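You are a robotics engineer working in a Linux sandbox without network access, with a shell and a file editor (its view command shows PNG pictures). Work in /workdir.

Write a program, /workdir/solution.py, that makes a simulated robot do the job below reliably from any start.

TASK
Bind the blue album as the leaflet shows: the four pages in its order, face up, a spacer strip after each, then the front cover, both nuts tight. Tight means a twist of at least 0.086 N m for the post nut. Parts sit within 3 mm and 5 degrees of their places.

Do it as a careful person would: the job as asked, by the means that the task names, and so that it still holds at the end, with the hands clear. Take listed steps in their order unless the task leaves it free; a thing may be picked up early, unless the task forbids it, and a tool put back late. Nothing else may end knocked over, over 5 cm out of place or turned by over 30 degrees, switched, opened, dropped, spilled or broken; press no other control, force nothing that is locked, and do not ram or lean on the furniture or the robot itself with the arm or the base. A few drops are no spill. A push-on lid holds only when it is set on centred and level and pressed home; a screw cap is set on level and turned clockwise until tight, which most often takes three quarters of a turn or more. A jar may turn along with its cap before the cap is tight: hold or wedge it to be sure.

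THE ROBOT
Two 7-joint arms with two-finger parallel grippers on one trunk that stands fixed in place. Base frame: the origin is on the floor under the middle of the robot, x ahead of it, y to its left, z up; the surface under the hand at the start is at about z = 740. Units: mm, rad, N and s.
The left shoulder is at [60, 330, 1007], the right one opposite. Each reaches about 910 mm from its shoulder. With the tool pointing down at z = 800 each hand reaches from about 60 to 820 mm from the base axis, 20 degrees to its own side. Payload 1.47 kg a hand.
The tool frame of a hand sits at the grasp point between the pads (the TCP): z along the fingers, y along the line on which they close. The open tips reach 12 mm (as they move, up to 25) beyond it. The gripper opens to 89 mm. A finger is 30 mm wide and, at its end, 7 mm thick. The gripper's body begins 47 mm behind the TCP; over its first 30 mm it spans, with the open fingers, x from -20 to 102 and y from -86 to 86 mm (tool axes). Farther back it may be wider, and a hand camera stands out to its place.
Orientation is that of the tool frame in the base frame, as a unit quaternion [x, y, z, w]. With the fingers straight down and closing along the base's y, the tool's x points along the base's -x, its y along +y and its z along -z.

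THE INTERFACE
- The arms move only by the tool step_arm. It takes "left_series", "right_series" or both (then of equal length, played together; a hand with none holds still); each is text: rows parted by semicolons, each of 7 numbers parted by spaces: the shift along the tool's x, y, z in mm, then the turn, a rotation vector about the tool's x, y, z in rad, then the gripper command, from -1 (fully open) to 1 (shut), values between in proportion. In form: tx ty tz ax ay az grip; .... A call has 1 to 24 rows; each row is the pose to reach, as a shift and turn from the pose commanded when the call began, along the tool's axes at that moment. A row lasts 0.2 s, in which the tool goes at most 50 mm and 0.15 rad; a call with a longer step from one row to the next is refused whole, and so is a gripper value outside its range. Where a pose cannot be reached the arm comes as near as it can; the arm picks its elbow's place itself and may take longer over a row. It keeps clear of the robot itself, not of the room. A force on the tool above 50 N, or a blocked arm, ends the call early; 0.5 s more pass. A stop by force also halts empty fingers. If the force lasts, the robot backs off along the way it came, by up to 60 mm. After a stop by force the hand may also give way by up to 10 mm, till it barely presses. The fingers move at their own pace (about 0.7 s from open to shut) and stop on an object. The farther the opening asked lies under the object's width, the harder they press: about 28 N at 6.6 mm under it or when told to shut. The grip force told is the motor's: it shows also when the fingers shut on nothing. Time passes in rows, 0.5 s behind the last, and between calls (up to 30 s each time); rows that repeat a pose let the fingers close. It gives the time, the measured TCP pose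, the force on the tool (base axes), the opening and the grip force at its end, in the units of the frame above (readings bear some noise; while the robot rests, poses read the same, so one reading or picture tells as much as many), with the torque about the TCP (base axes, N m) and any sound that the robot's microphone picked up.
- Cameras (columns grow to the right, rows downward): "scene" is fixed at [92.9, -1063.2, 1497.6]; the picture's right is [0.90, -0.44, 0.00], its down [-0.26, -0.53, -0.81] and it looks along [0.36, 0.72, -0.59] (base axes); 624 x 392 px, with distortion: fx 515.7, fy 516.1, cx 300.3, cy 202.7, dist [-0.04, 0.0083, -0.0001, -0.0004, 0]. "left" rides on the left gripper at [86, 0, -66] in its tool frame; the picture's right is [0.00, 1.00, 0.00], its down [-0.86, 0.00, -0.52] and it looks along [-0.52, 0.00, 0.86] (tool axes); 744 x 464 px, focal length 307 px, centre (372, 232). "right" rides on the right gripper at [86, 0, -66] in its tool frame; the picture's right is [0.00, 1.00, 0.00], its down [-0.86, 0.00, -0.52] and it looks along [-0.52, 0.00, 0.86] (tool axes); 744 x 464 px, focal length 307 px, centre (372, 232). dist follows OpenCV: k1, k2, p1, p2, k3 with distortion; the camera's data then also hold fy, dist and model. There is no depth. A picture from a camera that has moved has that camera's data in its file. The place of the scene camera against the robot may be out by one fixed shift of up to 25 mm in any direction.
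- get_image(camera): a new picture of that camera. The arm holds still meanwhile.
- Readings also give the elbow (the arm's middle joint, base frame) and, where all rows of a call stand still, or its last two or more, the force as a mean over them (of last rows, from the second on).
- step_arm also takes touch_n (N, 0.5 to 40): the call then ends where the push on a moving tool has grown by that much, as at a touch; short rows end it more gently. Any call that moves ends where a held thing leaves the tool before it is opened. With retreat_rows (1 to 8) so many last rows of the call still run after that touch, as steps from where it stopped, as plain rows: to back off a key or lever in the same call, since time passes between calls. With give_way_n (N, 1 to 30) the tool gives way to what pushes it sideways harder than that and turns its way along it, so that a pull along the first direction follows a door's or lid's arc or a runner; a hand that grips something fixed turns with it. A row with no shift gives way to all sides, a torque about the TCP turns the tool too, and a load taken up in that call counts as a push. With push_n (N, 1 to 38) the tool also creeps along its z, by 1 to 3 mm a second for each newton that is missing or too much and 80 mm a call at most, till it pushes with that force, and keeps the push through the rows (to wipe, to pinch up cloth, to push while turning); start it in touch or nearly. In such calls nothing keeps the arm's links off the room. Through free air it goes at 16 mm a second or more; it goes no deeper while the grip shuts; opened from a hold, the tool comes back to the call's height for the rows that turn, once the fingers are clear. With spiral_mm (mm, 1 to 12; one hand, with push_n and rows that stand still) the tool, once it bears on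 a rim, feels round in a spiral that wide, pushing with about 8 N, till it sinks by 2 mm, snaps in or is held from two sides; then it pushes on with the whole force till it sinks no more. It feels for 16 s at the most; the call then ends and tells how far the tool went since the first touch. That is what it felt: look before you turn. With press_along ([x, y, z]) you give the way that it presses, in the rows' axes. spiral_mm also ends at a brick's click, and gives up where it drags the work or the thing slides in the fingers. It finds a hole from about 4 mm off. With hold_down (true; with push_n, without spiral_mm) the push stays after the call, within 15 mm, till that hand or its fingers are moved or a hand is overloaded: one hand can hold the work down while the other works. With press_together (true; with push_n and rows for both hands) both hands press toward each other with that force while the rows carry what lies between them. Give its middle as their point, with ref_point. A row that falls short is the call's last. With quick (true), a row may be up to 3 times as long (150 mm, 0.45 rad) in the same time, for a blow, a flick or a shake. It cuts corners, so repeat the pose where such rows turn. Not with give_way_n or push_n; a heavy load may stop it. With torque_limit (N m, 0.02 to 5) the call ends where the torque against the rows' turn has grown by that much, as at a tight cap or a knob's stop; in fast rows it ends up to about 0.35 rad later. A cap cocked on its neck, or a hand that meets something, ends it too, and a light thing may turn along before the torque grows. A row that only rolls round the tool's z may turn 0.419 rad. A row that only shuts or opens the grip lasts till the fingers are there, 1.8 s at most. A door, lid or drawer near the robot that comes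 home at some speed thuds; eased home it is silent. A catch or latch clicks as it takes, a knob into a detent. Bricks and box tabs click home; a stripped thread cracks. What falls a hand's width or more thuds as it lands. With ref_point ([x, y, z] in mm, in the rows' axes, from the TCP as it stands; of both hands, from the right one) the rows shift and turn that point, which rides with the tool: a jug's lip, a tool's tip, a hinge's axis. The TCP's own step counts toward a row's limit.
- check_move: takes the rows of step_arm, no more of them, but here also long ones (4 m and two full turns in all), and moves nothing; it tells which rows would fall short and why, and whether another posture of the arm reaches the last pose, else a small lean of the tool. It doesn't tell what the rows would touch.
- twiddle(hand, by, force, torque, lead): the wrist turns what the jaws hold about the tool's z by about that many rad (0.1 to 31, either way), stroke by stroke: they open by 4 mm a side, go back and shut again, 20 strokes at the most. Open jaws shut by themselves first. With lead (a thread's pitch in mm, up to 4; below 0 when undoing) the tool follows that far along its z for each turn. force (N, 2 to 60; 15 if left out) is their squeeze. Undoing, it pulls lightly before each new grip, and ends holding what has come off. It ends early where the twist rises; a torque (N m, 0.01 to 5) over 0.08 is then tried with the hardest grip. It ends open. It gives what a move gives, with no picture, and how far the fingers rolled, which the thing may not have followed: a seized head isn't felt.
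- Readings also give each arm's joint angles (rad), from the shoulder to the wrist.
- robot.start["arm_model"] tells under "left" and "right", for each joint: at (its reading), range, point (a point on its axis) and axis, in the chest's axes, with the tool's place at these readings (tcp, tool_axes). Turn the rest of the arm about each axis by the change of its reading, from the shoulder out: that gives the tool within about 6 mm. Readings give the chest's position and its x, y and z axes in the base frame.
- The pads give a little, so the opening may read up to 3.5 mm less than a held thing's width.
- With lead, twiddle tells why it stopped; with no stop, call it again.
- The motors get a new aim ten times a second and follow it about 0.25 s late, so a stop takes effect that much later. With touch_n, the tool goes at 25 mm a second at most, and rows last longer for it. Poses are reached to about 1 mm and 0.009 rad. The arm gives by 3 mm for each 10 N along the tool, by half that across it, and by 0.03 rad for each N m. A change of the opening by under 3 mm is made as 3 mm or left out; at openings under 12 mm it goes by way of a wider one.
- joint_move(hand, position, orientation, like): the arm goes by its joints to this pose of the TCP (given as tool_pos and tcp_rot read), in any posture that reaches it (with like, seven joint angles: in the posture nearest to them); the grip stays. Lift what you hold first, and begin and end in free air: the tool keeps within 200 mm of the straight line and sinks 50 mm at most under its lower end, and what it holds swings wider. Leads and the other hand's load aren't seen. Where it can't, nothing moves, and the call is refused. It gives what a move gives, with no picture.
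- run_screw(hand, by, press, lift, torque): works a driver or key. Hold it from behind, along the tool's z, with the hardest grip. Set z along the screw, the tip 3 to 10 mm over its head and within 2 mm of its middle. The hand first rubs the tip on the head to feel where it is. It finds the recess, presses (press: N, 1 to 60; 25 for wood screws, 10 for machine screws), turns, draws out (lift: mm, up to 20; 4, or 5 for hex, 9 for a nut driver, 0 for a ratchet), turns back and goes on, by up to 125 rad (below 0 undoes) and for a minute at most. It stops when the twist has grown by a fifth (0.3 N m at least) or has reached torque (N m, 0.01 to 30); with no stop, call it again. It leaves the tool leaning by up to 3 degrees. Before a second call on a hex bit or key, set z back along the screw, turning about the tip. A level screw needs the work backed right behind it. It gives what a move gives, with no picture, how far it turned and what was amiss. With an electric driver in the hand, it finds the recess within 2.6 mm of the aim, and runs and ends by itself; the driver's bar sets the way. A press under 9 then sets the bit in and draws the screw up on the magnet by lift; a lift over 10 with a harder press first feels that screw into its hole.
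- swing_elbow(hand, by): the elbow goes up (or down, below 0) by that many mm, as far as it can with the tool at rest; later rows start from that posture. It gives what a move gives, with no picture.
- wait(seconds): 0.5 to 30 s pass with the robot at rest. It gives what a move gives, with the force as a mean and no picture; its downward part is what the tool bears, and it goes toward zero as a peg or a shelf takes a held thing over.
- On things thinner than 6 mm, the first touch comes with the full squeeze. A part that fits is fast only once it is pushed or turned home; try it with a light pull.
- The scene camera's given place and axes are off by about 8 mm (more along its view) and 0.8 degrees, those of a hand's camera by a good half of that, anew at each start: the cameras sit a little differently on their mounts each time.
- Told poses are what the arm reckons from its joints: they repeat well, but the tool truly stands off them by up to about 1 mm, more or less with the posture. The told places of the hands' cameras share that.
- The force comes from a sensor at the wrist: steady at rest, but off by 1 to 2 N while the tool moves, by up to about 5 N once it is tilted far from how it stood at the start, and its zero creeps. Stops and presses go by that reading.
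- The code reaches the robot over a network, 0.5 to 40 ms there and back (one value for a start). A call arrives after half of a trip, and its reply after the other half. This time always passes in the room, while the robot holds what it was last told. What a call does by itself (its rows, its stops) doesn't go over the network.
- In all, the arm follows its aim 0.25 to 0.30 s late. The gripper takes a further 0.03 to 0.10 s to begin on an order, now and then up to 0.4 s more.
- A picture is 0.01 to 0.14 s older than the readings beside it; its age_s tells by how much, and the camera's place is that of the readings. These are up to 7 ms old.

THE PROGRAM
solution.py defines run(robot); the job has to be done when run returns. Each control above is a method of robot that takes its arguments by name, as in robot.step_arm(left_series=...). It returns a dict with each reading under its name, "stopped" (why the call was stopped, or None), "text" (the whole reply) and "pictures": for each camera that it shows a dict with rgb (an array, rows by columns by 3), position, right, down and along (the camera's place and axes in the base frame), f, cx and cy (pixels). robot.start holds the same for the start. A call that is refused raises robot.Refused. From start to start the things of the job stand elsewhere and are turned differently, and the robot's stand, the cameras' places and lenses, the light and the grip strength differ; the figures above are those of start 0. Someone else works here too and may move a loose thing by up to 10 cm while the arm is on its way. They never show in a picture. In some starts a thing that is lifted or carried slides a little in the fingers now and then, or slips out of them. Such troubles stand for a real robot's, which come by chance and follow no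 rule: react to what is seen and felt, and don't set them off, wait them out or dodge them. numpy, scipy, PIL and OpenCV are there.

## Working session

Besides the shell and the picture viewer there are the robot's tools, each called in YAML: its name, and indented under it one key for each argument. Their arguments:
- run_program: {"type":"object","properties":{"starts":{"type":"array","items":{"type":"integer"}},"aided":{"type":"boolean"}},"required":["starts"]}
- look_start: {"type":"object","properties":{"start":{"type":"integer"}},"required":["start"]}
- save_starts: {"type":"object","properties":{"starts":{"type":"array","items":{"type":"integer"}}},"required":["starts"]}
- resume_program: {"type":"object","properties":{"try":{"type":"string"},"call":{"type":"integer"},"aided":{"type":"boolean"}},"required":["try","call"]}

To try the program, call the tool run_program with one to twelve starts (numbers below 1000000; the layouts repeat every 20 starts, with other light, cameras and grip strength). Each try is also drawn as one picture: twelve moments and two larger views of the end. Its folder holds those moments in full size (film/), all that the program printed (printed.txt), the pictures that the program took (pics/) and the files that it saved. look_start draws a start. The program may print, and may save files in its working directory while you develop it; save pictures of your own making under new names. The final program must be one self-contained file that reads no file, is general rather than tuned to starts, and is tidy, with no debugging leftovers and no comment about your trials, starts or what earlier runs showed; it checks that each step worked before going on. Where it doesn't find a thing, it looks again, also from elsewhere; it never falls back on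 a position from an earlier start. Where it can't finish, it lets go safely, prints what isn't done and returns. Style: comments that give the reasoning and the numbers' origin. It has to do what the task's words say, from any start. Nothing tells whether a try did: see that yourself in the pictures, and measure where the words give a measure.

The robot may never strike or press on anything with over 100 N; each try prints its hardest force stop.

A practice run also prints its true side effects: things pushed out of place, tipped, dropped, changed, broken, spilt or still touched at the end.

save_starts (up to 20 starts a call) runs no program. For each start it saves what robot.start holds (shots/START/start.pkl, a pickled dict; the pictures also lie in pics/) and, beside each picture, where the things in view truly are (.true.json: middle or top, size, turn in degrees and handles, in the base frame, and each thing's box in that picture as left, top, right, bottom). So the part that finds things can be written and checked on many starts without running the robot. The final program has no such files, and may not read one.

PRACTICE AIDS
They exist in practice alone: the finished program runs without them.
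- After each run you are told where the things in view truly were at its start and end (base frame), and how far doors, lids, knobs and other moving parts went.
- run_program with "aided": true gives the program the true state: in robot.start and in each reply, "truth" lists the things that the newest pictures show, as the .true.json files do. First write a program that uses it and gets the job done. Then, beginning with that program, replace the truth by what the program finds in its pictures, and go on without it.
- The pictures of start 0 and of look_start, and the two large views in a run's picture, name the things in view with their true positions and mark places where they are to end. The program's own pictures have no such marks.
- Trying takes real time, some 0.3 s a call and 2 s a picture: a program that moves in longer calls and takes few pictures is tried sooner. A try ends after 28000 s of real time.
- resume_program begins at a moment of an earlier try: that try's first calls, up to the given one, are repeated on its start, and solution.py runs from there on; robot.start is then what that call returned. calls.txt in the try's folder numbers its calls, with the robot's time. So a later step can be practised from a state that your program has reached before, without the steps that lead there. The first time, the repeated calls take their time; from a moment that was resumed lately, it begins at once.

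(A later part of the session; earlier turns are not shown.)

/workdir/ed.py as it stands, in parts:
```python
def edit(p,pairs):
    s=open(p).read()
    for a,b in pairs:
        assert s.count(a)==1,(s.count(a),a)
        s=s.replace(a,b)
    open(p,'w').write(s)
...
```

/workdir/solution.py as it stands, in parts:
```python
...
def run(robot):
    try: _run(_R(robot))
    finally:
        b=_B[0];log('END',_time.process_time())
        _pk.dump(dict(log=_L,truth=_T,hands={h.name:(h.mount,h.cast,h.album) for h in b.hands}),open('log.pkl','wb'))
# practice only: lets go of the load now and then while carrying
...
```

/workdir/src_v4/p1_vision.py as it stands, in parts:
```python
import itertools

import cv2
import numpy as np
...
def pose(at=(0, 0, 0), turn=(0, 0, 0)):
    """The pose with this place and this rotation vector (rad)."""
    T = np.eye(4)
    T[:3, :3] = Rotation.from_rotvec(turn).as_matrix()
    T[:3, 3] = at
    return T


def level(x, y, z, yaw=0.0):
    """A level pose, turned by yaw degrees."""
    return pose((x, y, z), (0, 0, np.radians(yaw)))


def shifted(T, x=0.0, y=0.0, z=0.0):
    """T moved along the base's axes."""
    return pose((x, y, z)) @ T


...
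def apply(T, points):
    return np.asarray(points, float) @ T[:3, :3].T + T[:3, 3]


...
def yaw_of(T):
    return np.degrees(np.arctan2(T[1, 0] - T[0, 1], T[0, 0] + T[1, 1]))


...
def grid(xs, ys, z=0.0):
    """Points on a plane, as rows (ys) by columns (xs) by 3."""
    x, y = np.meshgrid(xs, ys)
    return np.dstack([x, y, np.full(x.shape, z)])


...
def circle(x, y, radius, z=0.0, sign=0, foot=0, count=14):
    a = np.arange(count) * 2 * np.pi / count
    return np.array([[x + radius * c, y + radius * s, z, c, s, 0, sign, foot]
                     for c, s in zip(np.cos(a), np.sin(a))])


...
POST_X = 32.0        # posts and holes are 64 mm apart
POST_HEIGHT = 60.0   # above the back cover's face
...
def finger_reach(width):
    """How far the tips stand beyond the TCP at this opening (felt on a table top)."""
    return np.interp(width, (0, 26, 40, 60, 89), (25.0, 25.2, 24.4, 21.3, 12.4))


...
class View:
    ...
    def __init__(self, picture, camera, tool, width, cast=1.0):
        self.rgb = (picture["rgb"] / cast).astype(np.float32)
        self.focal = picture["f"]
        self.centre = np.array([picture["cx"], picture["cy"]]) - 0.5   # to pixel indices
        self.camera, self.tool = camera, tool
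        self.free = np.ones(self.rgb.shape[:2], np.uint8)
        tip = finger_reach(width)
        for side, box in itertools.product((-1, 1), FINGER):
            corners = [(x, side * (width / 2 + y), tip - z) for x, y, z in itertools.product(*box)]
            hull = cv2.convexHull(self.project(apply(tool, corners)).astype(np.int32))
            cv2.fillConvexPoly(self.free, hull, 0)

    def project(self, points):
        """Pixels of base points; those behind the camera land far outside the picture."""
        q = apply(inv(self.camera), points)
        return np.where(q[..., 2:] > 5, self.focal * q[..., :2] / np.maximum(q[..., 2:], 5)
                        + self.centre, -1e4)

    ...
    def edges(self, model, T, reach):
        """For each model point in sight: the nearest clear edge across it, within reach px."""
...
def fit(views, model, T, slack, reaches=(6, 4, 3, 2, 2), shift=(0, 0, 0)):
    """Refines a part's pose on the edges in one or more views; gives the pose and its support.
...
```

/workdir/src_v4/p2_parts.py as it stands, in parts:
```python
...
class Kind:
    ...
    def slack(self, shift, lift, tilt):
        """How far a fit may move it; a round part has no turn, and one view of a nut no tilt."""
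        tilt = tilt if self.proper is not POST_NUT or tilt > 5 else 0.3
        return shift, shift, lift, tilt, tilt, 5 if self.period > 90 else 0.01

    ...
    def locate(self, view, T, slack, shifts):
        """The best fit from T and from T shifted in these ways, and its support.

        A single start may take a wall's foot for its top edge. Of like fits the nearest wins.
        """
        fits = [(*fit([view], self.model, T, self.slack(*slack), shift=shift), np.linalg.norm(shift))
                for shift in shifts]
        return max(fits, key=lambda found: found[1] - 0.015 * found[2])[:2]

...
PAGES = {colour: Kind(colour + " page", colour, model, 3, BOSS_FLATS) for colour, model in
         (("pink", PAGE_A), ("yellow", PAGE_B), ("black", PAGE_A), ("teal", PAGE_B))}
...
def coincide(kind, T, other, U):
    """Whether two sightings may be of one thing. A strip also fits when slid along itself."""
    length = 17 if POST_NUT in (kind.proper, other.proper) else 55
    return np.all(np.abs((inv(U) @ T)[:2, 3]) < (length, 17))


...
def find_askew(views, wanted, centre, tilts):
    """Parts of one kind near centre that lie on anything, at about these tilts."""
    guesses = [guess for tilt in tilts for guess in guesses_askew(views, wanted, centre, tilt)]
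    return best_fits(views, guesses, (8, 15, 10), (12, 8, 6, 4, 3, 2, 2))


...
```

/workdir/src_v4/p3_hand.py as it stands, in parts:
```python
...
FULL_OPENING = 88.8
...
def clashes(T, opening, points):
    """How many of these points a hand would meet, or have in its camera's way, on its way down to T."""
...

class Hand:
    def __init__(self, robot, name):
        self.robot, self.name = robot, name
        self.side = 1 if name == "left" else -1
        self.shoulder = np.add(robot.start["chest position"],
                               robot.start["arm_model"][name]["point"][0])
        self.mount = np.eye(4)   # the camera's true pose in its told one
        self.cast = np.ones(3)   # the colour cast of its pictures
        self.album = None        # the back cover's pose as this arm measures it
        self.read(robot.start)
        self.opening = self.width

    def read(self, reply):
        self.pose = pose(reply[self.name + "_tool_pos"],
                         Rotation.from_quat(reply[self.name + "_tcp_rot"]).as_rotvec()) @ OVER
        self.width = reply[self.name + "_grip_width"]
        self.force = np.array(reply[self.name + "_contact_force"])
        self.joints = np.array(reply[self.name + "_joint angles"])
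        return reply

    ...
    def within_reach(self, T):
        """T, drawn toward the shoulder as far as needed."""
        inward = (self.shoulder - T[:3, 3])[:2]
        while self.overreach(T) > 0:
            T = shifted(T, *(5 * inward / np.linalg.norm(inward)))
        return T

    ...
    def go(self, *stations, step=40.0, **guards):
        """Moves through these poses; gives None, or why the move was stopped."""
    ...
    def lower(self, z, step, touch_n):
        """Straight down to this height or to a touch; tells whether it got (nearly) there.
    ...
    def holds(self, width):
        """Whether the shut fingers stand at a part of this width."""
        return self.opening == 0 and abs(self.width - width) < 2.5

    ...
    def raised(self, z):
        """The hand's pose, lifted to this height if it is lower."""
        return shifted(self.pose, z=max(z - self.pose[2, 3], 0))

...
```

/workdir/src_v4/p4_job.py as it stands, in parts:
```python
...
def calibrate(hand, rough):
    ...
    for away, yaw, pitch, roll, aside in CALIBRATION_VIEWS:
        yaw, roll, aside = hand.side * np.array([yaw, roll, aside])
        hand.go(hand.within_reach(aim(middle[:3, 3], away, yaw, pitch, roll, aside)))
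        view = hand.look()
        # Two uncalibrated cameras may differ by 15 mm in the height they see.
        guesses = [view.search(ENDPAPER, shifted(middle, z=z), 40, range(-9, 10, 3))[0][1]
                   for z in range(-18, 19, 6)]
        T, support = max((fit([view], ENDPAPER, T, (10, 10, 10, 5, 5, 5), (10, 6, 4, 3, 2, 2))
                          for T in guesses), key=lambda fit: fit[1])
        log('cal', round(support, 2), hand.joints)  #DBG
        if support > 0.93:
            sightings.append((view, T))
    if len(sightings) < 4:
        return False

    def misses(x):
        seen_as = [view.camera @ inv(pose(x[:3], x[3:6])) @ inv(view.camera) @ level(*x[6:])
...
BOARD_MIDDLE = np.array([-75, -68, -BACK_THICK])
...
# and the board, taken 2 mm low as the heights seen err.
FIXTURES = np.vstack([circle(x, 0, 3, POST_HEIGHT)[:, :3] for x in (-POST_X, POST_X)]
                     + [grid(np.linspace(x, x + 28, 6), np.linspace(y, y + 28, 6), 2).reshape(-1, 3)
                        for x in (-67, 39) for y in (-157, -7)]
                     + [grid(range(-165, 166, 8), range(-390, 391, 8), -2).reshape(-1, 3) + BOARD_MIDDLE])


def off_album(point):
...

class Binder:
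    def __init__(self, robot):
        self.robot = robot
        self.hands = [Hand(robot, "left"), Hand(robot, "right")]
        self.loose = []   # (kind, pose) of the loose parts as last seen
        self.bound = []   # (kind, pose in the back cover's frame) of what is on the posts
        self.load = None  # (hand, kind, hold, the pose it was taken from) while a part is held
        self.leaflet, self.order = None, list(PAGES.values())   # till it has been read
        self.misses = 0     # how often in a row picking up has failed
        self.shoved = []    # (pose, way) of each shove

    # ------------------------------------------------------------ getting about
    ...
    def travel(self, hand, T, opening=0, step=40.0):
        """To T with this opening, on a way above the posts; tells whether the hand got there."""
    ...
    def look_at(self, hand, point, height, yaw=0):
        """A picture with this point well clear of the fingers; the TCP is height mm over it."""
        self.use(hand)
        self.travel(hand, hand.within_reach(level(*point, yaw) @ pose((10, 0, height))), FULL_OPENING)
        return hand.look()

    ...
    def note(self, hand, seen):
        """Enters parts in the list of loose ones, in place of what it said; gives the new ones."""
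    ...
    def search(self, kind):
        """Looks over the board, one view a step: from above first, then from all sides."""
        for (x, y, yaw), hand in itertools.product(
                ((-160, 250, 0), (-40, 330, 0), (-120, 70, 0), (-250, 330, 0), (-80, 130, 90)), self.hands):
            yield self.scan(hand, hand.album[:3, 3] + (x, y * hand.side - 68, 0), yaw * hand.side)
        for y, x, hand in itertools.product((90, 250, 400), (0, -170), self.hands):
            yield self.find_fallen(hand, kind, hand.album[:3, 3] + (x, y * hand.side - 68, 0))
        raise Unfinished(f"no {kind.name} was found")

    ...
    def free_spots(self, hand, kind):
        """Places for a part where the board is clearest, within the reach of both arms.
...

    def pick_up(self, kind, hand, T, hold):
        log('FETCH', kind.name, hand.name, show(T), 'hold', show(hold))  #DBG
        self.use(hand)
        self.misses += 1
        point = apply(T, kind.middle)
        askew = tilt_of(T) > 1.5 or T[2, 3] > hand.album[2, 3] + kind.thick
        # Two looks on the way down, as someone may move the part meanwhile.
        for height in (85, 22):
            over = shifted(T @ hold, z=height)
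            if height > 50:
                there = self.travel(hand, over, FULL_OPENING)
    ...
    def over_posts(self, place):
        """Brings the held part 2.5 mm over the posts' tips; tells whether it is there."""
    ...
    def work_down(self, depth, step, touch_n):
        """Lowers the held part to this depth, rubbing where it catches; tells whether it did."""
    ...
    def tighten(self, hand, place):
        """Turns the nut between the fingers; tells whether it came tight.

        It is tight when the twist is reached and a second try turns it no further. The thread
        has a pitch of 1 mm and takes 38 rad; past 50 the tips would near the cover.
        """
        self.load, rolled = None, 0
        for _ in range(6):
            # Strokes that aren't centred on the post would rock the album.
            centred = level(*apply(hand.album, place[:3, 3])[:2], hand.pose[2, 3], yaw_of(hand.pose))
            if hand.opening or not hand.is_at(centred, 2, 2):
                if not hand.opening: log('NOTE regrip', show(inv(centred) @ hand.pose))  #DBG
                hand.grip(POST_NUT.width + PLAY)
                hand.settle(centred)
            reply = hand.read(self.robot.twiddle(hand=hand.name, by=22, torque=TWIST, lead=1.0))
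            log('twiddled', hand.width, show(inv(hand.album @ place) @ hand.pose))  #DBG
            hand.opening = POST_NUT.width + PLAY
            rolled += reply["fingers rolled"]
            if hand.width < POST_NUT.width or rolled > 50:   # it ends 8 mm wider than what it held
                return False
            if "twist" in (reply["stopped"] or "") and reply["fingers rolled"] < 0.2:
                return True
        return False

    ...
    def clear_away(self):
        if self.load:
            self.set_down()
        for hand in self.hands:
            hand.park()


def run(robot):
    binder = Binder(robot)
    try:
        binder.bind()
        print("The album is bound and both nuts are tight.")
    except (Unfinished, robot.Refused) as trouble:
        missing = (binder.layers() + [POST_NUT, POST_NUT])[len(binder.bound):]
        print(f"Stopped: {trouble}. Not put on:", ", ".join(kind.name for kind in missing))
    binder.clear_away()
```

```bash
cd /workdir && cat L summ.py ed.py src/chaos.py; ls runs | tail -15; W=170 ./L 039_start118 | head -120
```

```text
#!/bin/sh
grep -hv EXTRA /workdir/runs/$1*/dbg.txt | grep -v '  fit' | grep -E "seen|NOTE|FETCH|STOP|TRAV|FALL|press|dragg|END|REFUS|cost${2:+|$2}" | grep -v 'twist at the wrist' | sed 's/np\.[a-z0-9]*//g' | cut -c1-${W:-200}
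import sys,re,glob
for d in sorted(sum((glob.glob(f'/workdir/runs/{a}*') for a in sys.argv[1:] if a!='-a'),[])):
    print('==',d.split('/')[-1], open(d+'/printed.txt').read().strip()[-110:])
    last=''
    for l in open(d+'/dbg.txt'):
        l=l.rstrip()
        if 'FETCH' in l:
            last=l
            if 'post nut' in l and '-n' in sys.argv: break
        w=l.split()
        odd=any(k in l for k in ('FALLEN','REFUSED','TRAVEL','NOTE')) or ('STOP' in l and 'twist' not in l)
        if 'confirm' in l:
            s=float(re.search(r'confirm \D+([\d.]+)',l).group(1)); odd|=s<0.75 or 'False' in l
        if 'CAL ' in l: odd|=float(w[-1])>0.7
        if ' cal ' in l: odd|=float(w[4])<0.95
        if 'in hand' in l:
            odd|=float(w[5][1:-1])<0.75 or float(w[10][1:])>2.5 or max(abs(float(w[6+i])-float(w[12+i])) for i in range(3))>1.8
        if ' work ' in l: odd|=float(w[4])>1.2
        if odd: print('  ',l[:170],'|',' '.join(last.split()[4:7]))
def edit(p,pairs):
    s=open(p).read()
    for a,b in pairs:
        assert s.count(a)==1,(s.count(a),a)
        s=s.replace(a,b)
    open(p,'w').write(s)
def between(p,a,b,new):
    s=open(p).read();assert s.count(a)==1,(a,s.count(a));i=s.index(a);j=s.index(b,i) if b else len(s)
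    open(p,'w').write(s[:i]+new+s[j:])
# practice only: lets go of the load now and then while carrying
import random as _rnd
_rng=_rnd.Random()
_play=Hand.play
_drops={}
def play(self,poses,**g):
    b=_B[0]
    if not _drops: _rng.seed(int(abs(b.robot.start['left_tool_pos'][0]*1000+b.robot.start['right_tool_pos'][1]*77)+b.robot.start['pictures']['left']['rgb'].sum())); _drops['x']=0
    if b.load and b.load[0] is self and self.opening==0 and not g and len(poses)>4 and self.holds(b.load[1].width):
        kind=b.load[1];key=(kind.name,len(b.bound))
        far=np.linalg.norm((poses[-1][:2,3]-self.pose[:2,3]))
        if far>60 and key not in _drops and (_drops.__setitem__(key,1) or _rng.random()<CHAOS.get(kind.name.split()[-1],0)):
            _drops[key]=1
            n=len(poses);at=_rng.randrange(max(0,n//3),n-2);poses=poses[:at+3]
            rows=[]
            for i,T in enumerate(poses):
                step = OVER @ inv(self.pose) @ T @ OVER
                grip=1-2*(kind.width+7)/FULL_OPENING if at<=i<at+2 else 1
                rows.append(" ".join(f"{v:.4f}" for v in (*step[:3, 3], *turn_of(step), grip)))
            log('NOTE chaos drop',kind.name,at,n,show(inv(self.album)@poses[at]@inv(b.load[2])))
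            self.read(self.robot.step_arm(**{self.name+'_series':'; '.join(rows)}));return 'dropped'
    return _play(self,poses,**g)
Hand.play=play
CHAOS={'page':0.25,'strip':0.35,'cover':0.3,'nut':0.8}
034_start111
034_start112
034_start113
035_start109
036_start112
037_start100
038_start104
039_start114
039_start115
039_start116
039_start117
039_start118
039_start119
039_start120
039_start121
[25 p9 42s] seen [('teal page', '331.89 332.62 751.00 y3.14 t0.11'), ('yellow page', '493.92 333.12 751.56 y-2.86 t0.14'), ('front cover', '324.98 117.50 751.79 y-1.77 t0
[43 p17 71s] seen [('pink page', '314.64 -246.88 751.62 y167.08 t0.78'), ('black page', '491.74 -96.34 750.84 y-2.06 t0.50'), ('front cover', '323.08 118.50 752.70 y-1.95
[43 p17 71s] cost ((0), 0, 0)
[43 p17 71s] FETCH pink page right 314.64 -246.88 751.62 y167.08 t0.78 hold 0.00 -82.00 25.50 y180.00 t0.00
[77 p22 138s] cost ((0), 0, 0)
[77 p22 138s] FETCH spacer strip right 486.31 -307.99 757.97 y-91.06 t0.16 hold 0.00 0.00 16.50 y0.00 t0.00
[88 p24 156s] NOTE chaos drop spacer strip 12 21 0.68 -142.23 92.60 y-30.45 t0.12
[89 p24 159s] TRAVEL dropped 485.90 22.20 862.20 y-20.15 t0.34 485.28 118.80 859.89 y0.06 t0.16 [-0.26  0.78  1.19  1.8  -0.81  1.15 -1.59]
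[95 p26 166s] FALLEN spacer strip [485.5   21.99 844.79]
[103 p30 180s] seen [('spacer strip', '484.34 -42.40 761.64 y149.52 t4.90')]
[103 p30 180s] cost ((0), 0, 0)
[103 p30 180s] FETCH spacer strip right 484.34 -42.40 761.64 y-30.48 t4.90 hold 0.00 0.00 16.50 y0.00 t0.00
[129 p35 225s] cost ((0), 0, 0)
[129 p35 225s] FETCH yellow page left 493.92 333.12 751.56 y-2.86 t0.14 hold 0.00 -82.00 25.50 y0.00 t0.00
[139 p38 240s] seen [('yellow page', '473.15 338.06 751.21 y-10.35 t0.12'), ('post nut', '398.55 163.14 764.64 y0.00 t0.01'), ('spacer strip', '492.11 412.60 757.57 y99.2
[139 p38 240s] cost ((0), 0, 0)
[139 p38 240s] FETCH yellow page left 473.15 338.06 751.21 y-10.35 t0.12 hold 0.00 -82.00 25.50 y0.00 t0.00
[167 p43 281s] cost ((0), 0, 0)
[167 p43 281s] FETCH spacer strip left 492.11 412.60 757.57 y99.23 t0.28 hold 0.00 0.00 16.50 y0.00 t0.00
[190 p48 316s] cost ((0), 0, 0)
[190 p48 316s] FETCH black page right 491.74 -96.34 750.84 y-2.06 t0.50 hold 0.00 -82.00 25.50 y0.00 t0.00
[212 p53 349s] cost ((0), 0, 0)
[212 p53 349s] FETCH spacer strip right 334.90 -293.99 758.19 y3.14 t0.39 hold 0.00 0.00 16.50 y0.00 t0.00
[235 p58 388s] cost ((0), 0, 0)
[235 p58 388s] FETCH teal page left 331.89 332.62 751.00 y3.14 t0.11 hold 0.00 -82.00 25.50 y0.00 t0.00
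[261 p63 425s] cost ((0), 0, 0)
[261 p63 425s] FETCH spacer strip left 335.20 394.66 757.47 y-1.72 t0.30 hold 0.00 0.00 16.50 y0.00 t0.00
[275 p65 445s] NOTE chaos drop spacer strip 6 16 -80.69 149.35 92.87 y-1.27 t0.09
[276 p65 447s] TRAVEL dropped 428.80 223.20 861.90 y-0.69 t0.41 485.36 117.23 859.32 y0.29 t0.57 [-1.35  0.97  1.76  2.42 -1.03  1.24 -2.11]
[282 p67 454s] FALLEN spacer strip [428.58 223.75 844.77]
[290 p71 467s] seen [('spacer strip', '395.25 281.46 757.10 y-0.87 t0.83')]
[290 p71 467s] cost ((0), 0, 0)
[290 p71 467s] FETCH spacer strip left 395.25 281.46 757.10 y-0.87 t0.83 hold 0.00 0.00 16.50 y0.00 t0.00
[314 p76 510s] cost ((0), 0, 0)
[314 p76 510s] FETCH front cover left 323.08 118.50 752.70 y-1.95 t0.15 hold 0.00 -82.00 25.50 y0.00 t0.00
[324 p78 525s] NOTE chaos drop front cover 5 10 -45.86 0.09 84.63 y-0.55 t0.09
[325 p78 527s] TRAVEL dropped 486.10 35.50 862.20 y0.00 t0.41 485.47 35.39 863.17 y0.08 t0.19 [-0.55  1.09  1.52  1.91 -1.11  1.38 -1.84]
[331 p80 534s] FALLEN front cover [485.67  49.7  836.17]
[339 p84 547s] seen []
[339 p84 547s] seen []
[339 p84 547s] seen []
[342 p85 586s] seen [('post nut', '397.71 163.69 764.93 y-0.00 t0.03')]
[346 p86 598s] seen [('post nut', '396.28 -64.10 765.16 y-0.00 t0.02')]
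[349 p87 606s] seen [('post nut', '398.62 162.88 764.56 y0.00 t0.05')]
[352 p88 613s] seen [('post nut', '397.13 -64.51 765.26 y-0.00 t0.03')]
[355 p89 620s] seen [('post nut', '398.02 -61.97 764.76 y-0.00 t0.03'), ('post nut', '397.32 162.51 764.89 y-0.00 t0.02')]
[358 p90 630s] seen [('post nut', '396.90 -62.38 765.12 y-0.00 t0.02'), ('post nut', '397.06 162.26 765.08 y-0.00 t0.02')]
[360 p90 640s] TRAVEL None 253.80 377.70 955.00 y0.23 t0.32 245.12 379.70 953.69 y0.00 t0.00 [-2.62  1.24  2.6   2.8  -0.51  1.54 -2.79]
[361 p91 640s] seen [('post nut', '396.04 165.21 764.90 y-0.00 t0.04')]
[364 p92 648s] seen [('post nut', '394.65 -64.77 765.12 y-0.00 t0.02')]
[367 p93 658s] seen [('post nut', '398.25 163.14 764.68 y0.00 t0.01')]
[370 p94 669s] seen [('post nut', '398.14 -62.45 764.82 y0.00 t0.01')]
[385 p98 710s] seen []
[385 p98 710s] seen [('front cover', '398.93 124.16 783.24 y6.73 t33.42')]
[385 p98 710s] cost ((0), 0, 0)
[385 p98 710s] FETCH front cover left 398.93 124.16 783.24 y6.73 t33.42 hold 0.00 -82.00 25.50 y0.00 t0.00
[416 p104 782s] cost ((0), 0, 0)
[416 p104 782s] FETCH post nut right 398.14 -62.45 764.82 y0.00 t0.01 hold 0.00 0.00 9.50 y0.00 t0.00
[429 p106 801s] NOTE chaos drop post nut 6 12 -8.55 -60.42 96.56 y-0.02 t0.02
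[430 p106 803s] TRAVEL dropped 502.60 98.50 862.00 y-0.23 t0.11 516.07 118.40 863.22 y-0.17 t0.14 [ 0.04  0.91  1.07  1.47 -0.82  1.25 -1.92]
[434 p107 807s] FALLEN post nut [502.74  98.6  848.27]
[442 p111 819s] seen [('post nut', '397.90 163.00 762.93 y-0.00 t1.70'), ('nut on its side', '456.88 54.47 826.49 y-45.63 t19.31')]
[442 p111 819s] cost ((0), 0, 20)
[442 p111 819s] NOTE relay nut on its side 456.88 54.47 826.49 y-45.63 t19.31 -180.00 -360.00 20.00 y-90.00 t70.00
[442 p111 819s] FETCH nut on its side right 456.88 54.47 826.49 y-45.63 t19.31 hold -10.59 0.00 11.09 y0.00 t20.00
[456 p116 862s] seen [('post nut', '397.69 162.62 762.67 y-0.00 t4.15'), ('nut on its side', '452.78 51.82 820.30 y-35.07 t6.42')]
[456 p116 862s] cost ((0), 4, 20)
[456 p116 862s] NOTE relay nut on its side 452.78 51.82 820.30 y-35.07 t6.42 -180.00 -360.00 20.00 y-90.00 t70.00
[456 p116 862s] FETCH nut on its side right 452.78 51.82 820.30 y-35.07 t6.42 hold -14.59 0.00 11.09 y0.00 t20.00
[485 p121 939s] seen [('post nut', '303.64 -239.24 762.47 y-0.00 t2.52')]
[485 p121 939s] cost ((0), 0, 0)
[485 p121 939s] FETCH post nut right 303.64 -239.24 762.47 y-0.00 t2.52 hold 0.00 0.00 9.50 y0.00 t0.00
[529 p126 1165s] cost ((0), 0, 0)
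[529 p126 1165s] FETCH post nut left 397.69 162.62 762.67 y-0.00 t4.15 hold 0.00 0.00 9.50 y0.00 t0.00
[543 p128 1185s] STOP step_arm stopped in row 6 (left hand): the held thing left the tool; the commanded pose is now the measured one
[547 p129 1189s] FALLEN post nut [399.14 163.56 848.92]
[561 p133 1222s] seen [('nut upside down', '428.19 149.41 761.52 y0.00 t16.34')]
[561 p133 1222s] cost ((0), 0, 20)
[561 p133 1222s] NOTE relay nut upside down 428.19 149.41 761.52 y0.00 t16.34 -180.00 -360.00 20.00 y-90.00 t70.00
[561 p133 1222s] FETCH nut upside down right 428.19 149.41 761.52 y-30.00 t16.34 hold -10.59 0.00 19.09 y0.00 t20.00
[584 p139 1276s] seen [('nut upside down', '434.14 147.30 761.32 y-0.00 t14.69')]
[584 p139 1276s] cost ((0), 0, 20)
[584 p139 1276s] NOTE relay nut upside down 434.14 147.30 761.32 y-0.00 t14.69 -180.00 140.00 20.00 y90.00 t70.00
[584 p139 1276s] FETCH nut upside down left 434.14 147.30 761.32 y-90.00 t14.69 hold -10.59 0.00 19.09 y0.00 t20.00
[621 p145 1382s] seen [('nut on its side', '306.36 259.56 764.73 y88.84 t4.33')]
[621 p145 1382s] cost ((0), 0, 20)
[621 p145 1382s] NOTE relay nut on its side 306.36 259.56 764.73 y88.84 t4.33 -180.00 140.00 20.00 y90.00 t70.00
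[621 p145 1382s] FETCH nut on its side left 306.36 259.56 764.73 y88.84 t4.33 hold -10.59 0.00 11.09 y0.00 t20.00
[652 p150 1461s] seen [('post nut', '306.71 257.25 763.66 y0.00 t3.34')]
[652 p150 1461s] cost ((0), 0, 0)
[652 p150 1461s] FETCH post nut left 306.71 257.25 763.66 y0.00 t3.34 hold 0.00 0.00 9.50 y0.00 t0.00
[666 p152 1496s] NOTE chaos drop post nut 9 12 -32.60 0.00 96.50 y0.00 t0.00
[667 p152 1500s] TRAVEL dropped 452.90 118.00 863.20 y0.23 t0.32 452.44 117.28 863.16 y-0.10 t0.13 [-0.84  1.4   1.77  2.17 -1.32  1.64 -1.78]
[671 p153 1503s] FALLEN post nut [453.01 118.37 849.24]
[679 p157 1516s] seen [('nut upside down', '412.09 158.96 758.09 y-0.00 t0.42')]
[679 p157 1516s] cost ((0), 0, 20)
[679 p157 1516s] NOTE relay nut upside down 412.09 158.96 758.09 y-0.00 t0.42 -180.00 140.00 20.00 y90.00 t70.00
[679 p157 1516s] FETCH nut upside down left 412.09 158.96 758.09 y-0.00 t0.42 hold -10.59 0.00 19.09 y0.00 t20.00
[708 p163 1591s] seen [('nut on its side', '303.59 258.61 766.17 y90.37 t5.63')]
[708 p163 1591s] cost ((0), 0, 20)
[708 p163 1591s] NOTE relay nut on its side 303.59 258.61 766.17 y90.37 t5.63 -180.00 140.00 20.00 y90.00 t70.00
[708 p163 1591s] FETCH nut on its side left 303.59 258.61 766.17 y90.37 t5.63 hold -10.59 0.00 11.09 y0.00 t20.00
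[739 p168 1670s] seen [('post nut', '306.72 258.59 763.74 y-0.00 t2.68')]
[739 p168 1670s] cost ((0), 0, 0)
[739 p168 1670s] FETCH post nut left 306.72 258.59 763.74 y-0.00 t2.68 hold 0.00 0.00 9.50 y0.00 t0.00
[754 p170 1706s] STOP step_arm stopped in row 6 (left hand): the held thing left the tool; the commanded pose is now the measured one
[758 p171 1710s] FALLEN post nut [306.49 257.94 849.56]
[769 p175 1735s] seen [('post nut', '304.49 234.95 765.10 y3.02 t41.34')]
[769 p175 1735s] cost ((0), 0, 0)
[769 p175 1735s] NOTE relay post nut 304.49 234.95 765.10 y3.02 t41.34 -180.00 140.00 12.00 y0.00 t0.00
[769 p175 1735s] FETCH post nut left 304.49 234.95 765.10 y-116.98 t41.34 hold 0.00 0.00 9.50 y0.00 t0.00
[784 p177 1783s] STOP step_arm stopped in row 20 (left hand): the held thing left the tool; the commanded pose is now the measured one
[784 p177 1783s] TRAVEL stopped in row 20 (left hand): the held thing left the tool; the commanded pose is now the measured one 301.30 246.90 862.60 y108.39 t0.26 301.28 
[794 p181 1800s] seen [('nut upside down', '314.82 206.45 759.32 y-0.00 t1.21')]
[794 p181 1800s] cost ((0), 0, 20)
[794 p181 1800s] NOTE relay nut upside down 314.82 206.45 759.32 y-0.00 t1.21 -180.00 140.00 20.00 y90.00 t70.00
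[794 p181 1800s] FETCH nut upside down left 314.82 206.45 759.32 y-0.00 t1.21 hold -10.59 0.00 19.09 y0.00 t20.00
[826 p187 1886s] seen [('nut on its side', '302.31 257.45 764.52 y89.17 t4.86')]
[826 p187 1886s] cost ((0), 0, 20)
[826 p187 1886s] NOTE relay nut on its side 302.31 257.45 764.52 y89.17 t4.86 -180.00 140.00 20.00 y90.00 t70.00
```

```bash
cd /workdir && for f in src/p1_vision.py src/p2_parts.py src/p3_hand.py src/p4_job.py; do grep -nv '#DBG' $f | awk -v f=$f '{l=$0; sub(/^[0-9]+:/,"",l); if (length(l)>100) print f": "$0}'; done; python3 -m pyflakes --version; python3 -m black --version; python3 -m pycodestyle --version
```

```text
src/p1_vision.py: 225:        field = cv2.GaussianBlur(np.dstack([field.real, field.imag]).astype(np.float32), (0, 0), 0.6)
src/p1_vision.py: 253:        across *= np.sign(((self.project(points + 0.1 * normals) - pixels) * across).sum(1))[:, None]
src/p2_parts.py: 63:        fits = [(*fit([view], self.model, T, self.slack(*slack), shift=shift), np.linalg.norm(shift))
src/p2_parts.py: 185:    """The leaflet's pose and the pages in its order (steps 2, 4, 6, 8); None if that isn't clear."""
src/p3_hand.py: 28:    """How many of these points a hand would meet, or have in its camera's way, on its way down to T."""
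src/p4_job.py: 79:                     + [grid(range(-165, 166, 8), range(-390, 391, 8), -2).reshape(-1, 3) + BOARD_MIDDLE])
src/p4_job.py: 120:        self.travel(hand, hand.within_reach(level(*point, yaw) @ pose((10, 0, height))), FULL_OPENING)
src/p4_job.py: 171:        middle, foot = apply(T, kind.middle), apply(T, kind.corners - (0, 0, kind.thick))[:, 2].min()
src/p4_job.py: 188:            return any(kind.proper is other.proper and (kind.is_sheet or coincide(kind, T, other, U))
src/p4_job.py: 206:        """Looks from four sides for a part near this point that may lie any way, and on anything."""
src/p4_job.py: 208:        views = [self.look_at(hand, centre[:3, 3], 215, yaw * hand.side) for yaw in (0, 85, 170, 255)]
src/p4_job.py: 211:        return any(self.note(hand, find_askew(views, kind.proper, centre, tilts)) for tilts in stages)
src/p4_job.py: 216:                ((-160, 250, 0), (-40, 330, 0), (-120, 70, 0), (-250, 330, 0), (-80, 130, 90)), self.hands):
src/p4_job.py: 223:        """Takes a part off the list, searching for one if need be; gives how it lies, and its pose."""
src/p4_job.py: 255:            for turn, lean, along, place in itertools.product(range(0, 360, step), leans, alongs, places(hand)):
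src/p4_job.py: 257:                part, handle = (T, kind.handle @ turned) if kind.is_sheet else (T @ turned, kind.handle)
src/p4_job.py: 299:                kind, T, lambda hand: self.free_spots(hand, kind), (0, -22, 22) if kind is wanted else (20,),
src/p4_job.py: 331:                    met = sum(clashes(shifted(start, *(s * way - (0, 0, 4))), 0, points) for s in shares)
src/p4_job.py: 342:        if (self.travel(hand, shifted(start, z=75)) and hand.lower(start[2, 3] + 15, step=3, touch_n=4)
src/p4_job.py: 384:        """Goes down till the tips touch, for the deepest hold, and shuts; tells whether it holds."""
src/p4_job.py: 413:            hand.go(flat if kind.is_sheet else hand.raised(clear - 30), shifted(flat, z=clear - flat[2, 3]), step=20)
src/p4_job.py: 434:        """Lays the held part at T, or where it came from; gives the point where it left the hand."""
src/p4_job.py: 481:        """Lowers the held sheet or strip over the posts; tells whether it came down on the stack."""
src/p4_job.py: 543:        if not (self.over_posts(place @ pose((-0.6, 0, 0))) and self.work_down(3, step=1, touch_n=3)):
src/p4_job.py: 565:            centred = level(*apply(hand.album, place[:3, 3])[:2], hand.pose[2, 3], yaw_of(hand.pose))
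python3.13: No module named pyflakes
python3.13: No module named black
python3.13: No module named pycodestyle
```

```bash
cd /workdir && cat > e_tidy.py <<'EOF'
from ed import edit
edit('src/p1_vision.py', [
('import itertools\n\nimport cv2', '''"""Binds the blue post album: four pages with a spacer strip each, the front cover, two nuts.

Everything is found with the hand cameras, by fitting models of the parts' edges. The posts leave
the holes only 0.7 mm of play, so each camera is first calibrated on the back cover, and each
part is measured once more in the fingers. Then, in the order read off the leaflet, a part is
picked up, lowered over the posts by touch, and checked in a picture. One that has been moved or
has slipped is looked for again, and laid better first if it can't be taken as it lies.

Lengths are in mm, and angles in degrees where nothing else is said.
"""

import itertools

import cv2'''),
('''        field = cv2.GaussianBlur(np.dstack([field.real, field.imag]).astype(np.float32), (0, 0), 0.6)
''', '''        field = np.dstack([field.real, field.imag]).astype(np.float32)
        field = cv2.GaussianBlur(field, (0, 0), 0.6)
'''),
('''        across *= np.sign(((self.project(points + 0.1 * normals) - pixels) * across).sum(1))[:, None]
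''', '''        outward = self.project(points + 0.1 * normals) - pixels
        across *= np.sign((outward * across).sum(1))[:, None]
'''),
('(felt on a table top)', '(measured by touch)'),
])
edit('src/p2_parts.py', [
('''        fits = [(*fit([view], self.model, T, self.slack(*slack), shift=shift), np.linalg.norm(shift))
                for shift in shifts]
''', '''        slack = self.slack(*slack)
        fits = [(*fit([view], self.model, T, slack, shift=shift), np.linalg.norm(shift))
                for shift in shifts]
'''),
('''A single start may take a wall's foot''', '''A single fit may take a wall's foot'''),
('''(steps 2, 4, 6, 8); None if that isn't clear."""''', '''(steps 2, 4, 6, 8); None if unclear."""'''),
])
edit('src/p3_hand.py', [
('''"""How many of these points a hand would meet, or have in its camera's way, on its way down to T."""''',
 '''"""How many of these points a hand that comes down to T meets, or has in its camera's way."""'''),
])
edit('src/p4_job.py', [
('''FIXTURES = np.vstack([circle(x, 0, 3, POST_HEIGHT)[:, :3] for x in (-POST_X, POST_X)]
                     + [grid(np.linspace(x, x + 28, 6), np.linspace(y, y + 28, 6), 2).reshape(-1, 3)
                        for x in (-67, 39) for y in (-157, -7)]
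                     + [grid(range(-165, 166, 8), range(-390, 391, 8), -2).reshape(-1, 3) + BOARD_MIDDLE])
''', '''FIXTURES = np.vstack(
    [circle(x, 0, 3, POST_HEIGHT)[:, :3] for x in (-POST_X, POST_X)]
    + [grid(np.linspace(x, x + 28, 6), np.linspace(y, y + 28, 6), 2).reshape(-1, 3)
       for x in (-67, 39) for y in (-157, -7)]
    + [grid(range(-165, 166, 8), range(-390, 391, 8), -2).reshape(-1, 3) + BOARD_MIDDLE])
'''),
('''        self.travel(hand, hand.within_reach(level(*point, yaw) @ pose((10, 0, height))), FULL_OPENING)
''', '''        over = level(*point, yaw) @ pose((10, 0, height))
        self.travel(hand, hand.within_reach(over), FULL_OPENING)
'''),
('''        middle, foot = apply(T, kind.middle), apply(T, kind.corners - (0, 0, kind.thick))[:, 2].min()
''', '''        middle = apply(T, kind.middle)
        foot = apply(T, kind.corners - (0, 0, kind.thick))[:, 2].min()
'''),
('''            return any(kind.proper is other.proper and (kind.is_sheet or coincide(kind, T, other, U))
                       for other, U in parts)
''', '''            return any(kind.is_sheet or coincide(kind, T, other, U)
                       for other, U in parts if other.proper is kind.proper)
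'''),
('''"""Looks from four sides for a part near this point that may lie any way, and on anything."""''',
 '''"""Looks from four sides for a part near this point that may lie any way, on anything."""'''),
('''        views = [self.look_at(hand, centre[:3, 3], 215, yaw * hand.side) for yaw in (0, 85, 170, 255)]
''', '''        views = [self.look_at(hand, centre[:3, 3], 215, yaw * hand.side)
                 for yaw in (0, 85, 170, 255)]
'''),
('''        return any(self.note(hand, find_askew(views, kind.proper, centre, tilts)) for tilts in stages)
''', '''        return any(self.note(hand, find_askew(views, kind.proper, centre, tilts))
                   for tilts in stages)
'''),
('''        for (x, y, yaw), hand in itertools.product(
                ((-160, 250, 0), (-40, 330, 0), (-120, 70, 0), (-250, 330, 0), (-80, 130, 90)), self.hands):
''', '''        stations = (-160, 250, 0), (-40, 330, 0), (-120, 70, 0), (-250, 330, 0), (-80, 130, 90)
        for (x, y, yaw), hand in itertools.product(stations, self.hands):
'''),
('''"""Takes a part off the list, searching for one if need be; gives how it lies, and its pose."""''',
 '''"""Takes a part off the list, after a search if need be; gives how it lies, and its pose."""'''),
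('''            for turn, lean, along, place in itertools.product(range(0, 360, step), leans, alongs, places(hand)):
                turned = level(0, 0, 0, turn)
                part, handle = (T, kind.handle @ turned) if kind.is_sheet else (T @ turned, kind.handle)
''', '''            for turn, lean, along, place in itertools.product(range(0, 360, step), leans, alongs,
                                                              places(hand)):
                turned = level(0, 0, 0, turn)
                part = T if kind.is_sheet else T @ turned
                handle = kind.handle @ turned if kind.is_sheet else kind.handle
'''),
('''                kind, T, lambda hand: self.free_spots(hand, kind), (0, -22, 22) if kind is wanted else (20,),
                {slide * n for n in range(-2, 3)})
''', '''                kind, T, lambda hand: self.free_spots(hand, kind),
                (0, -22, 22) if kind is wanted else (20,), {slide * n for n in range(-2, 3)})
'''),
('''                    met = sum(clashes(shifted(start, *(s * way - (0, 0, 4))), 0, points) for s in shares)
''', '''                    met = sum(clashes(shifted(start, *(s * way - (0, 0, 4))), 0, points)
                              for s in shares)
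'''),
('''        if (self.travel(hand, shifted(start, z=75)) and hand.lower(start[2, 3] + 15, step=3, touch_n=4)
''', '''        if (self.travel(hand, shifted(start, z=75))
                and hand.lower(start[2, 3] + 15, step=3, touch_n=4)
'''),
('''"""Goes down till the tips touch, for the deepest hold, and shuts; tells whether it holds."""''',
 '''"""Goes down till the tips touch, for the deepest hold, and shuts; tells if it holds."""'''),
('''            hand.go(flat if kind.is_sheet else hand.raised(clear - 30), shifted(flat, z=clear - flat[2, 3]), step=20)
''', '''            hand.go(flat if kind.is_sheet else hand.raised(clear - 30),
                    shifted(flat, z=clear - flat[2, 3]), step=20)
'''),
('''"""Lays the held part at T, or where it came from; gives the point where it left the hand."""''',
 '''"""Lays the held part at T, or where it came from; gives the point where it was let go."""'''),
('''"""Lowers the held sheet or strip over the posts; tells whether it came down on the stack."""''',
 '''"""Lowers the held sheet or strip over the posts; tells whether it reached the stack."""'''),
('''        if not (self.over_posts(place @ pose((-0.6, 0, 0))) and self.work_down(3, step=1, touch_n=3)):
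''', '''        if not (self.over_posts(place @ pose((-0.6, 0, 0)))
                and self.work_down(3, step=1, touch_n=3)):
'''),
('''            centred = level(*apply(hand.album, place[:3, 3])[:2], hand.pose[2, 3], yaw_of(hand.pose))
''', '''            centred = level(*post, hand.pose[2, 3], yaw_of(hand.pose))
'''),
('''        self.load, rolled = None, 0
''', '''        post = apply(hand.album, place[:3, 3])[:2]
        self.load, rolled = None, 0
'''),
('''        self.loose = []   # (kind, pose) of the loose parts as last seen
        self.bound = []   # (kind, pose in the back cover's frame) of what is on the posts
        self.load = None  # (hand, kind, hold, the pose it was taken from) while a part is held
        self.leaflet, self.order = None, list(PAGES.values())   # till it has been read
        self.misses = 0     # how often in a row picking up has failed
        self.shoved = []    # (pose, way) of each shove
''', '''        self.loose = []    # (kind, pose) of the loose parts as last seen
        self.bound = []    # (kind, pose in the back cover's frame) of what is on the posts
        self.load = None   # (hand, kind, hold, the pose it was taken from) while a part is held
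        self.misses = 0    # how often in a row picking up has failed
        self.shoved = []   # (pose, way) of each shove
        self.leaflet, self.order = None, list(PAGES.values())   # till it has been read
'''),
('''    def pick_up(self, kind, hand, T, hold):
''', '''    def pick_up(self, kind, hand, T, hold):
        """Takes the part at T and lifts it; tells whether it did, or else looks for it anew."""
'''),
('''class Binder:
''', '''class Binder:
    """The job: what is known of the things on the table, and the steps that bind them."""

'''),
('''    binder.clear_away()
''', '''    finally:
        binder.clear_away()
'''),
('''                          for T in guesses), key=lambda fit: fit[1])''', '''                          for T in guesses), key=lambda found: found[1])'''),
])
edit('src/p3_hand.py', [('''class Hand:
''', '''class Hand:
    """One arm with its gripper and camera."""

''')])
EOF
python3 e_tidy.py && cat > final.sh <<'EOF'
#!/bin/sh
cd /workdir; cat src/p1_vision.py src/p2_parts.py src/p3_hand.py src/p4_job.py | grep -v '#DBG' > solution.py; python3 -m py_compile solution.py && wc -l solution.py
EOF
chmod +x final.sh && ./final.sh && awk 'length>100{print FNR": "$0}' solution.py; grep -nE 'log\(|show\(|DBG|drag|start [0-9]|trial|open\(' solution.py
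python3 - <<'EOF'
import ast,builtins,symtable,collections,re
src=open('/workdir/solution.py').read()
t=ast.parse(src)
names=collections.Counter(n.id for n in ast.walk(t) if isinstance(n,ast.Name) and isinstance(n.ctx,ast.Load))
attrs=collections.Counter(n.attr for n in ast.walk(t) if isinstance(n,ast.Attribute) and isinstance(n.ctx,ast.Load))
for n in ast.walk(t):
    if isinstance(n,(ast.FunctionDef,ast.ClassDef)) and not names[n.name] and not attrs[n.name]: print('unused def',n.name)
    if isinstance(n,ast.Attribute) and isinstance(n.ctx,ast.Store) and not attrs[n.attr]: print('unused attr',n.attr)
for n in t.body:
    if isinstance(n,ast.Assign):
        for x in ast.walk(n):
            if isinstance(x,ast.Name) and isinstance(x.ctx,ast.Store) and not names[x.id]: print('unused global',x.id)
for f in ast.walk(t):
    if isinstance(f,ast.FunctionDef):
        st={x.id for x in ast.walk(f) if isinstance(x,ast.Name) and isinstance(x.ctx,ast.Store)}|{a.arg for a in f.args.args}
        ld={x.id for x in ast.walk(f) if isinstance(x,ast.Name) and isinstance(x.ctx,ast.Load)}
        if st-ld-{'_'}: print('unused local',f.name,st-ld-{'_'})
top=symtable.symtable(src,'s','exec');g={s.get_name() for s in top.get_symbols() if s.is_assigned() or s.is_imported() or s.is_namespace()}
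def walk(tb):
    for s in tb.get_symbols():
        if s.is_global() and s.get_name() not in g and not hasattr(builtins,s.get_name()): print('undefined',tb.get_name(),s.get_name())
    for c in tb.get_children(): walk(c)
walk(top)
EOF
```

```text
1374 solution.py
232:        flat = np.log(flat + 10)
338:    return np.inf if rgb is None else float(np.std(np.log(np.divide(rgb, COLOURS[name]))))
378:        if around is not None and np.abs(np.log(middle / around)).mean() < 0.15:
unused def run
unused def __init__
unused def __init__
unused def __init__
unused def __init__
unused attr force
unused attr tool
unused local travel {'self'}
unused local suits {'self'}
unused local grasp {'self'}
```

```bash
cd /workdir && python3 - <<'EOF'
from ed import edit
edit('src/p1_vision.py', [("        self.camera, self.tool = camera, tool\n","        self.camera = camera\n        self.tool = tool  #DBG\n")])
edit('src/p3_hand.py', [('''        self.force = np.array(reply[self.name + "_contact_force"])\n''','''        self.force = np.array(reply[self.name + "_contact_force"])  #DBG\n''')])
EOF
./final.sh; grep -n '\.force\|\.tool\b' solution.py; cp solution.py final_040.py; sed -n 1,30p solution.py; tail -45 solution.py
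```

```text
1373 solution.py
"""Binds the blue post album: four pages with a spacer strip each, the front cover, two nuts.

Everything is found with the hand cameras, by fitting models of the parts' edges. The posts leave
the holes only 0.7 mm of play, so each camera is first calibrated on the back cover, and each
part is measured once more in the fingers. Then, in the order read off the leaflet, a part is
picked up, lowered over the posts by touch, and checked in a picture. One that has been moved or
has slipped is looked for again, and laid better first if it can't be taken as it lies.

Lengths are in mm, and angles in degrees where nothing else is said.
"""

import itertools

import cv2
import numpy as np
from scipy.ndimage import gaussian_filter1d
from scipy.optimize import least_squares
from scipy.spatial.transform import Rotation

# ---------------------------------------------------------------- poses (4 x 4, mm)


def pose(at=(0, 0, 0), turn=(0, 0, 0)):
    """The pose with this place and this rotation vector (rad)."""
    T = np.eye(4)
    T[:3, :3] = Rotation.from_rotvec(turn).as_matrix()
    T[:3, 3] = at
    return T


                continue
            tight = ready and self.tighten(hand, place)
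            if self.load:
                point = self.set_down()
            else:
                point = apply(hand.album, place[:3, 3])
                self.open_and_rise(hand, POST_NUT)
            height = self.nut_height(hand, place)
            if height is None:
                self.find_fallen(hand, POST_NUT, point)
            elif tight and height < 2.5:   # unscrewed it stands 5.5 mm higher
                self.bound.append((POST_NUT, place))
                return
        raise Unfinished("a post nut couldn't be screwed tight")

    # ------------------------------------------------------------ the whole

    def layers(self):
        return [kind for page in self.order for kind in (page, SPACER)] + [FRONT]

    def bind(self):
        self.get_bearings()
        for kind in self.layers():
            self.add(kind)
        # The second nut may ease the first, so that is tried once more.
        for x in (POST_X, -POST_X, POST_X):
            self.fasten(x)

    def clear_away(self):
        if self.load:
            self.set_down()
        for hand in self.hands:
            hand.park()


def run(robot):
    binder = Binder(robot)
    try:
        binder.bind()
        print("The album is bound and both nuts are tight.")
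    except (Unfinished, robot.Refused) as trouble:
        missing = (binder.layers() + [POST_NUT, POST_NUT])[len(binder.bound):]
        print(f"Stopped: {trouble}. Not put on:", ", ".join(kind.name for kind in missing))
    finally:
        binder.clear_away()
```

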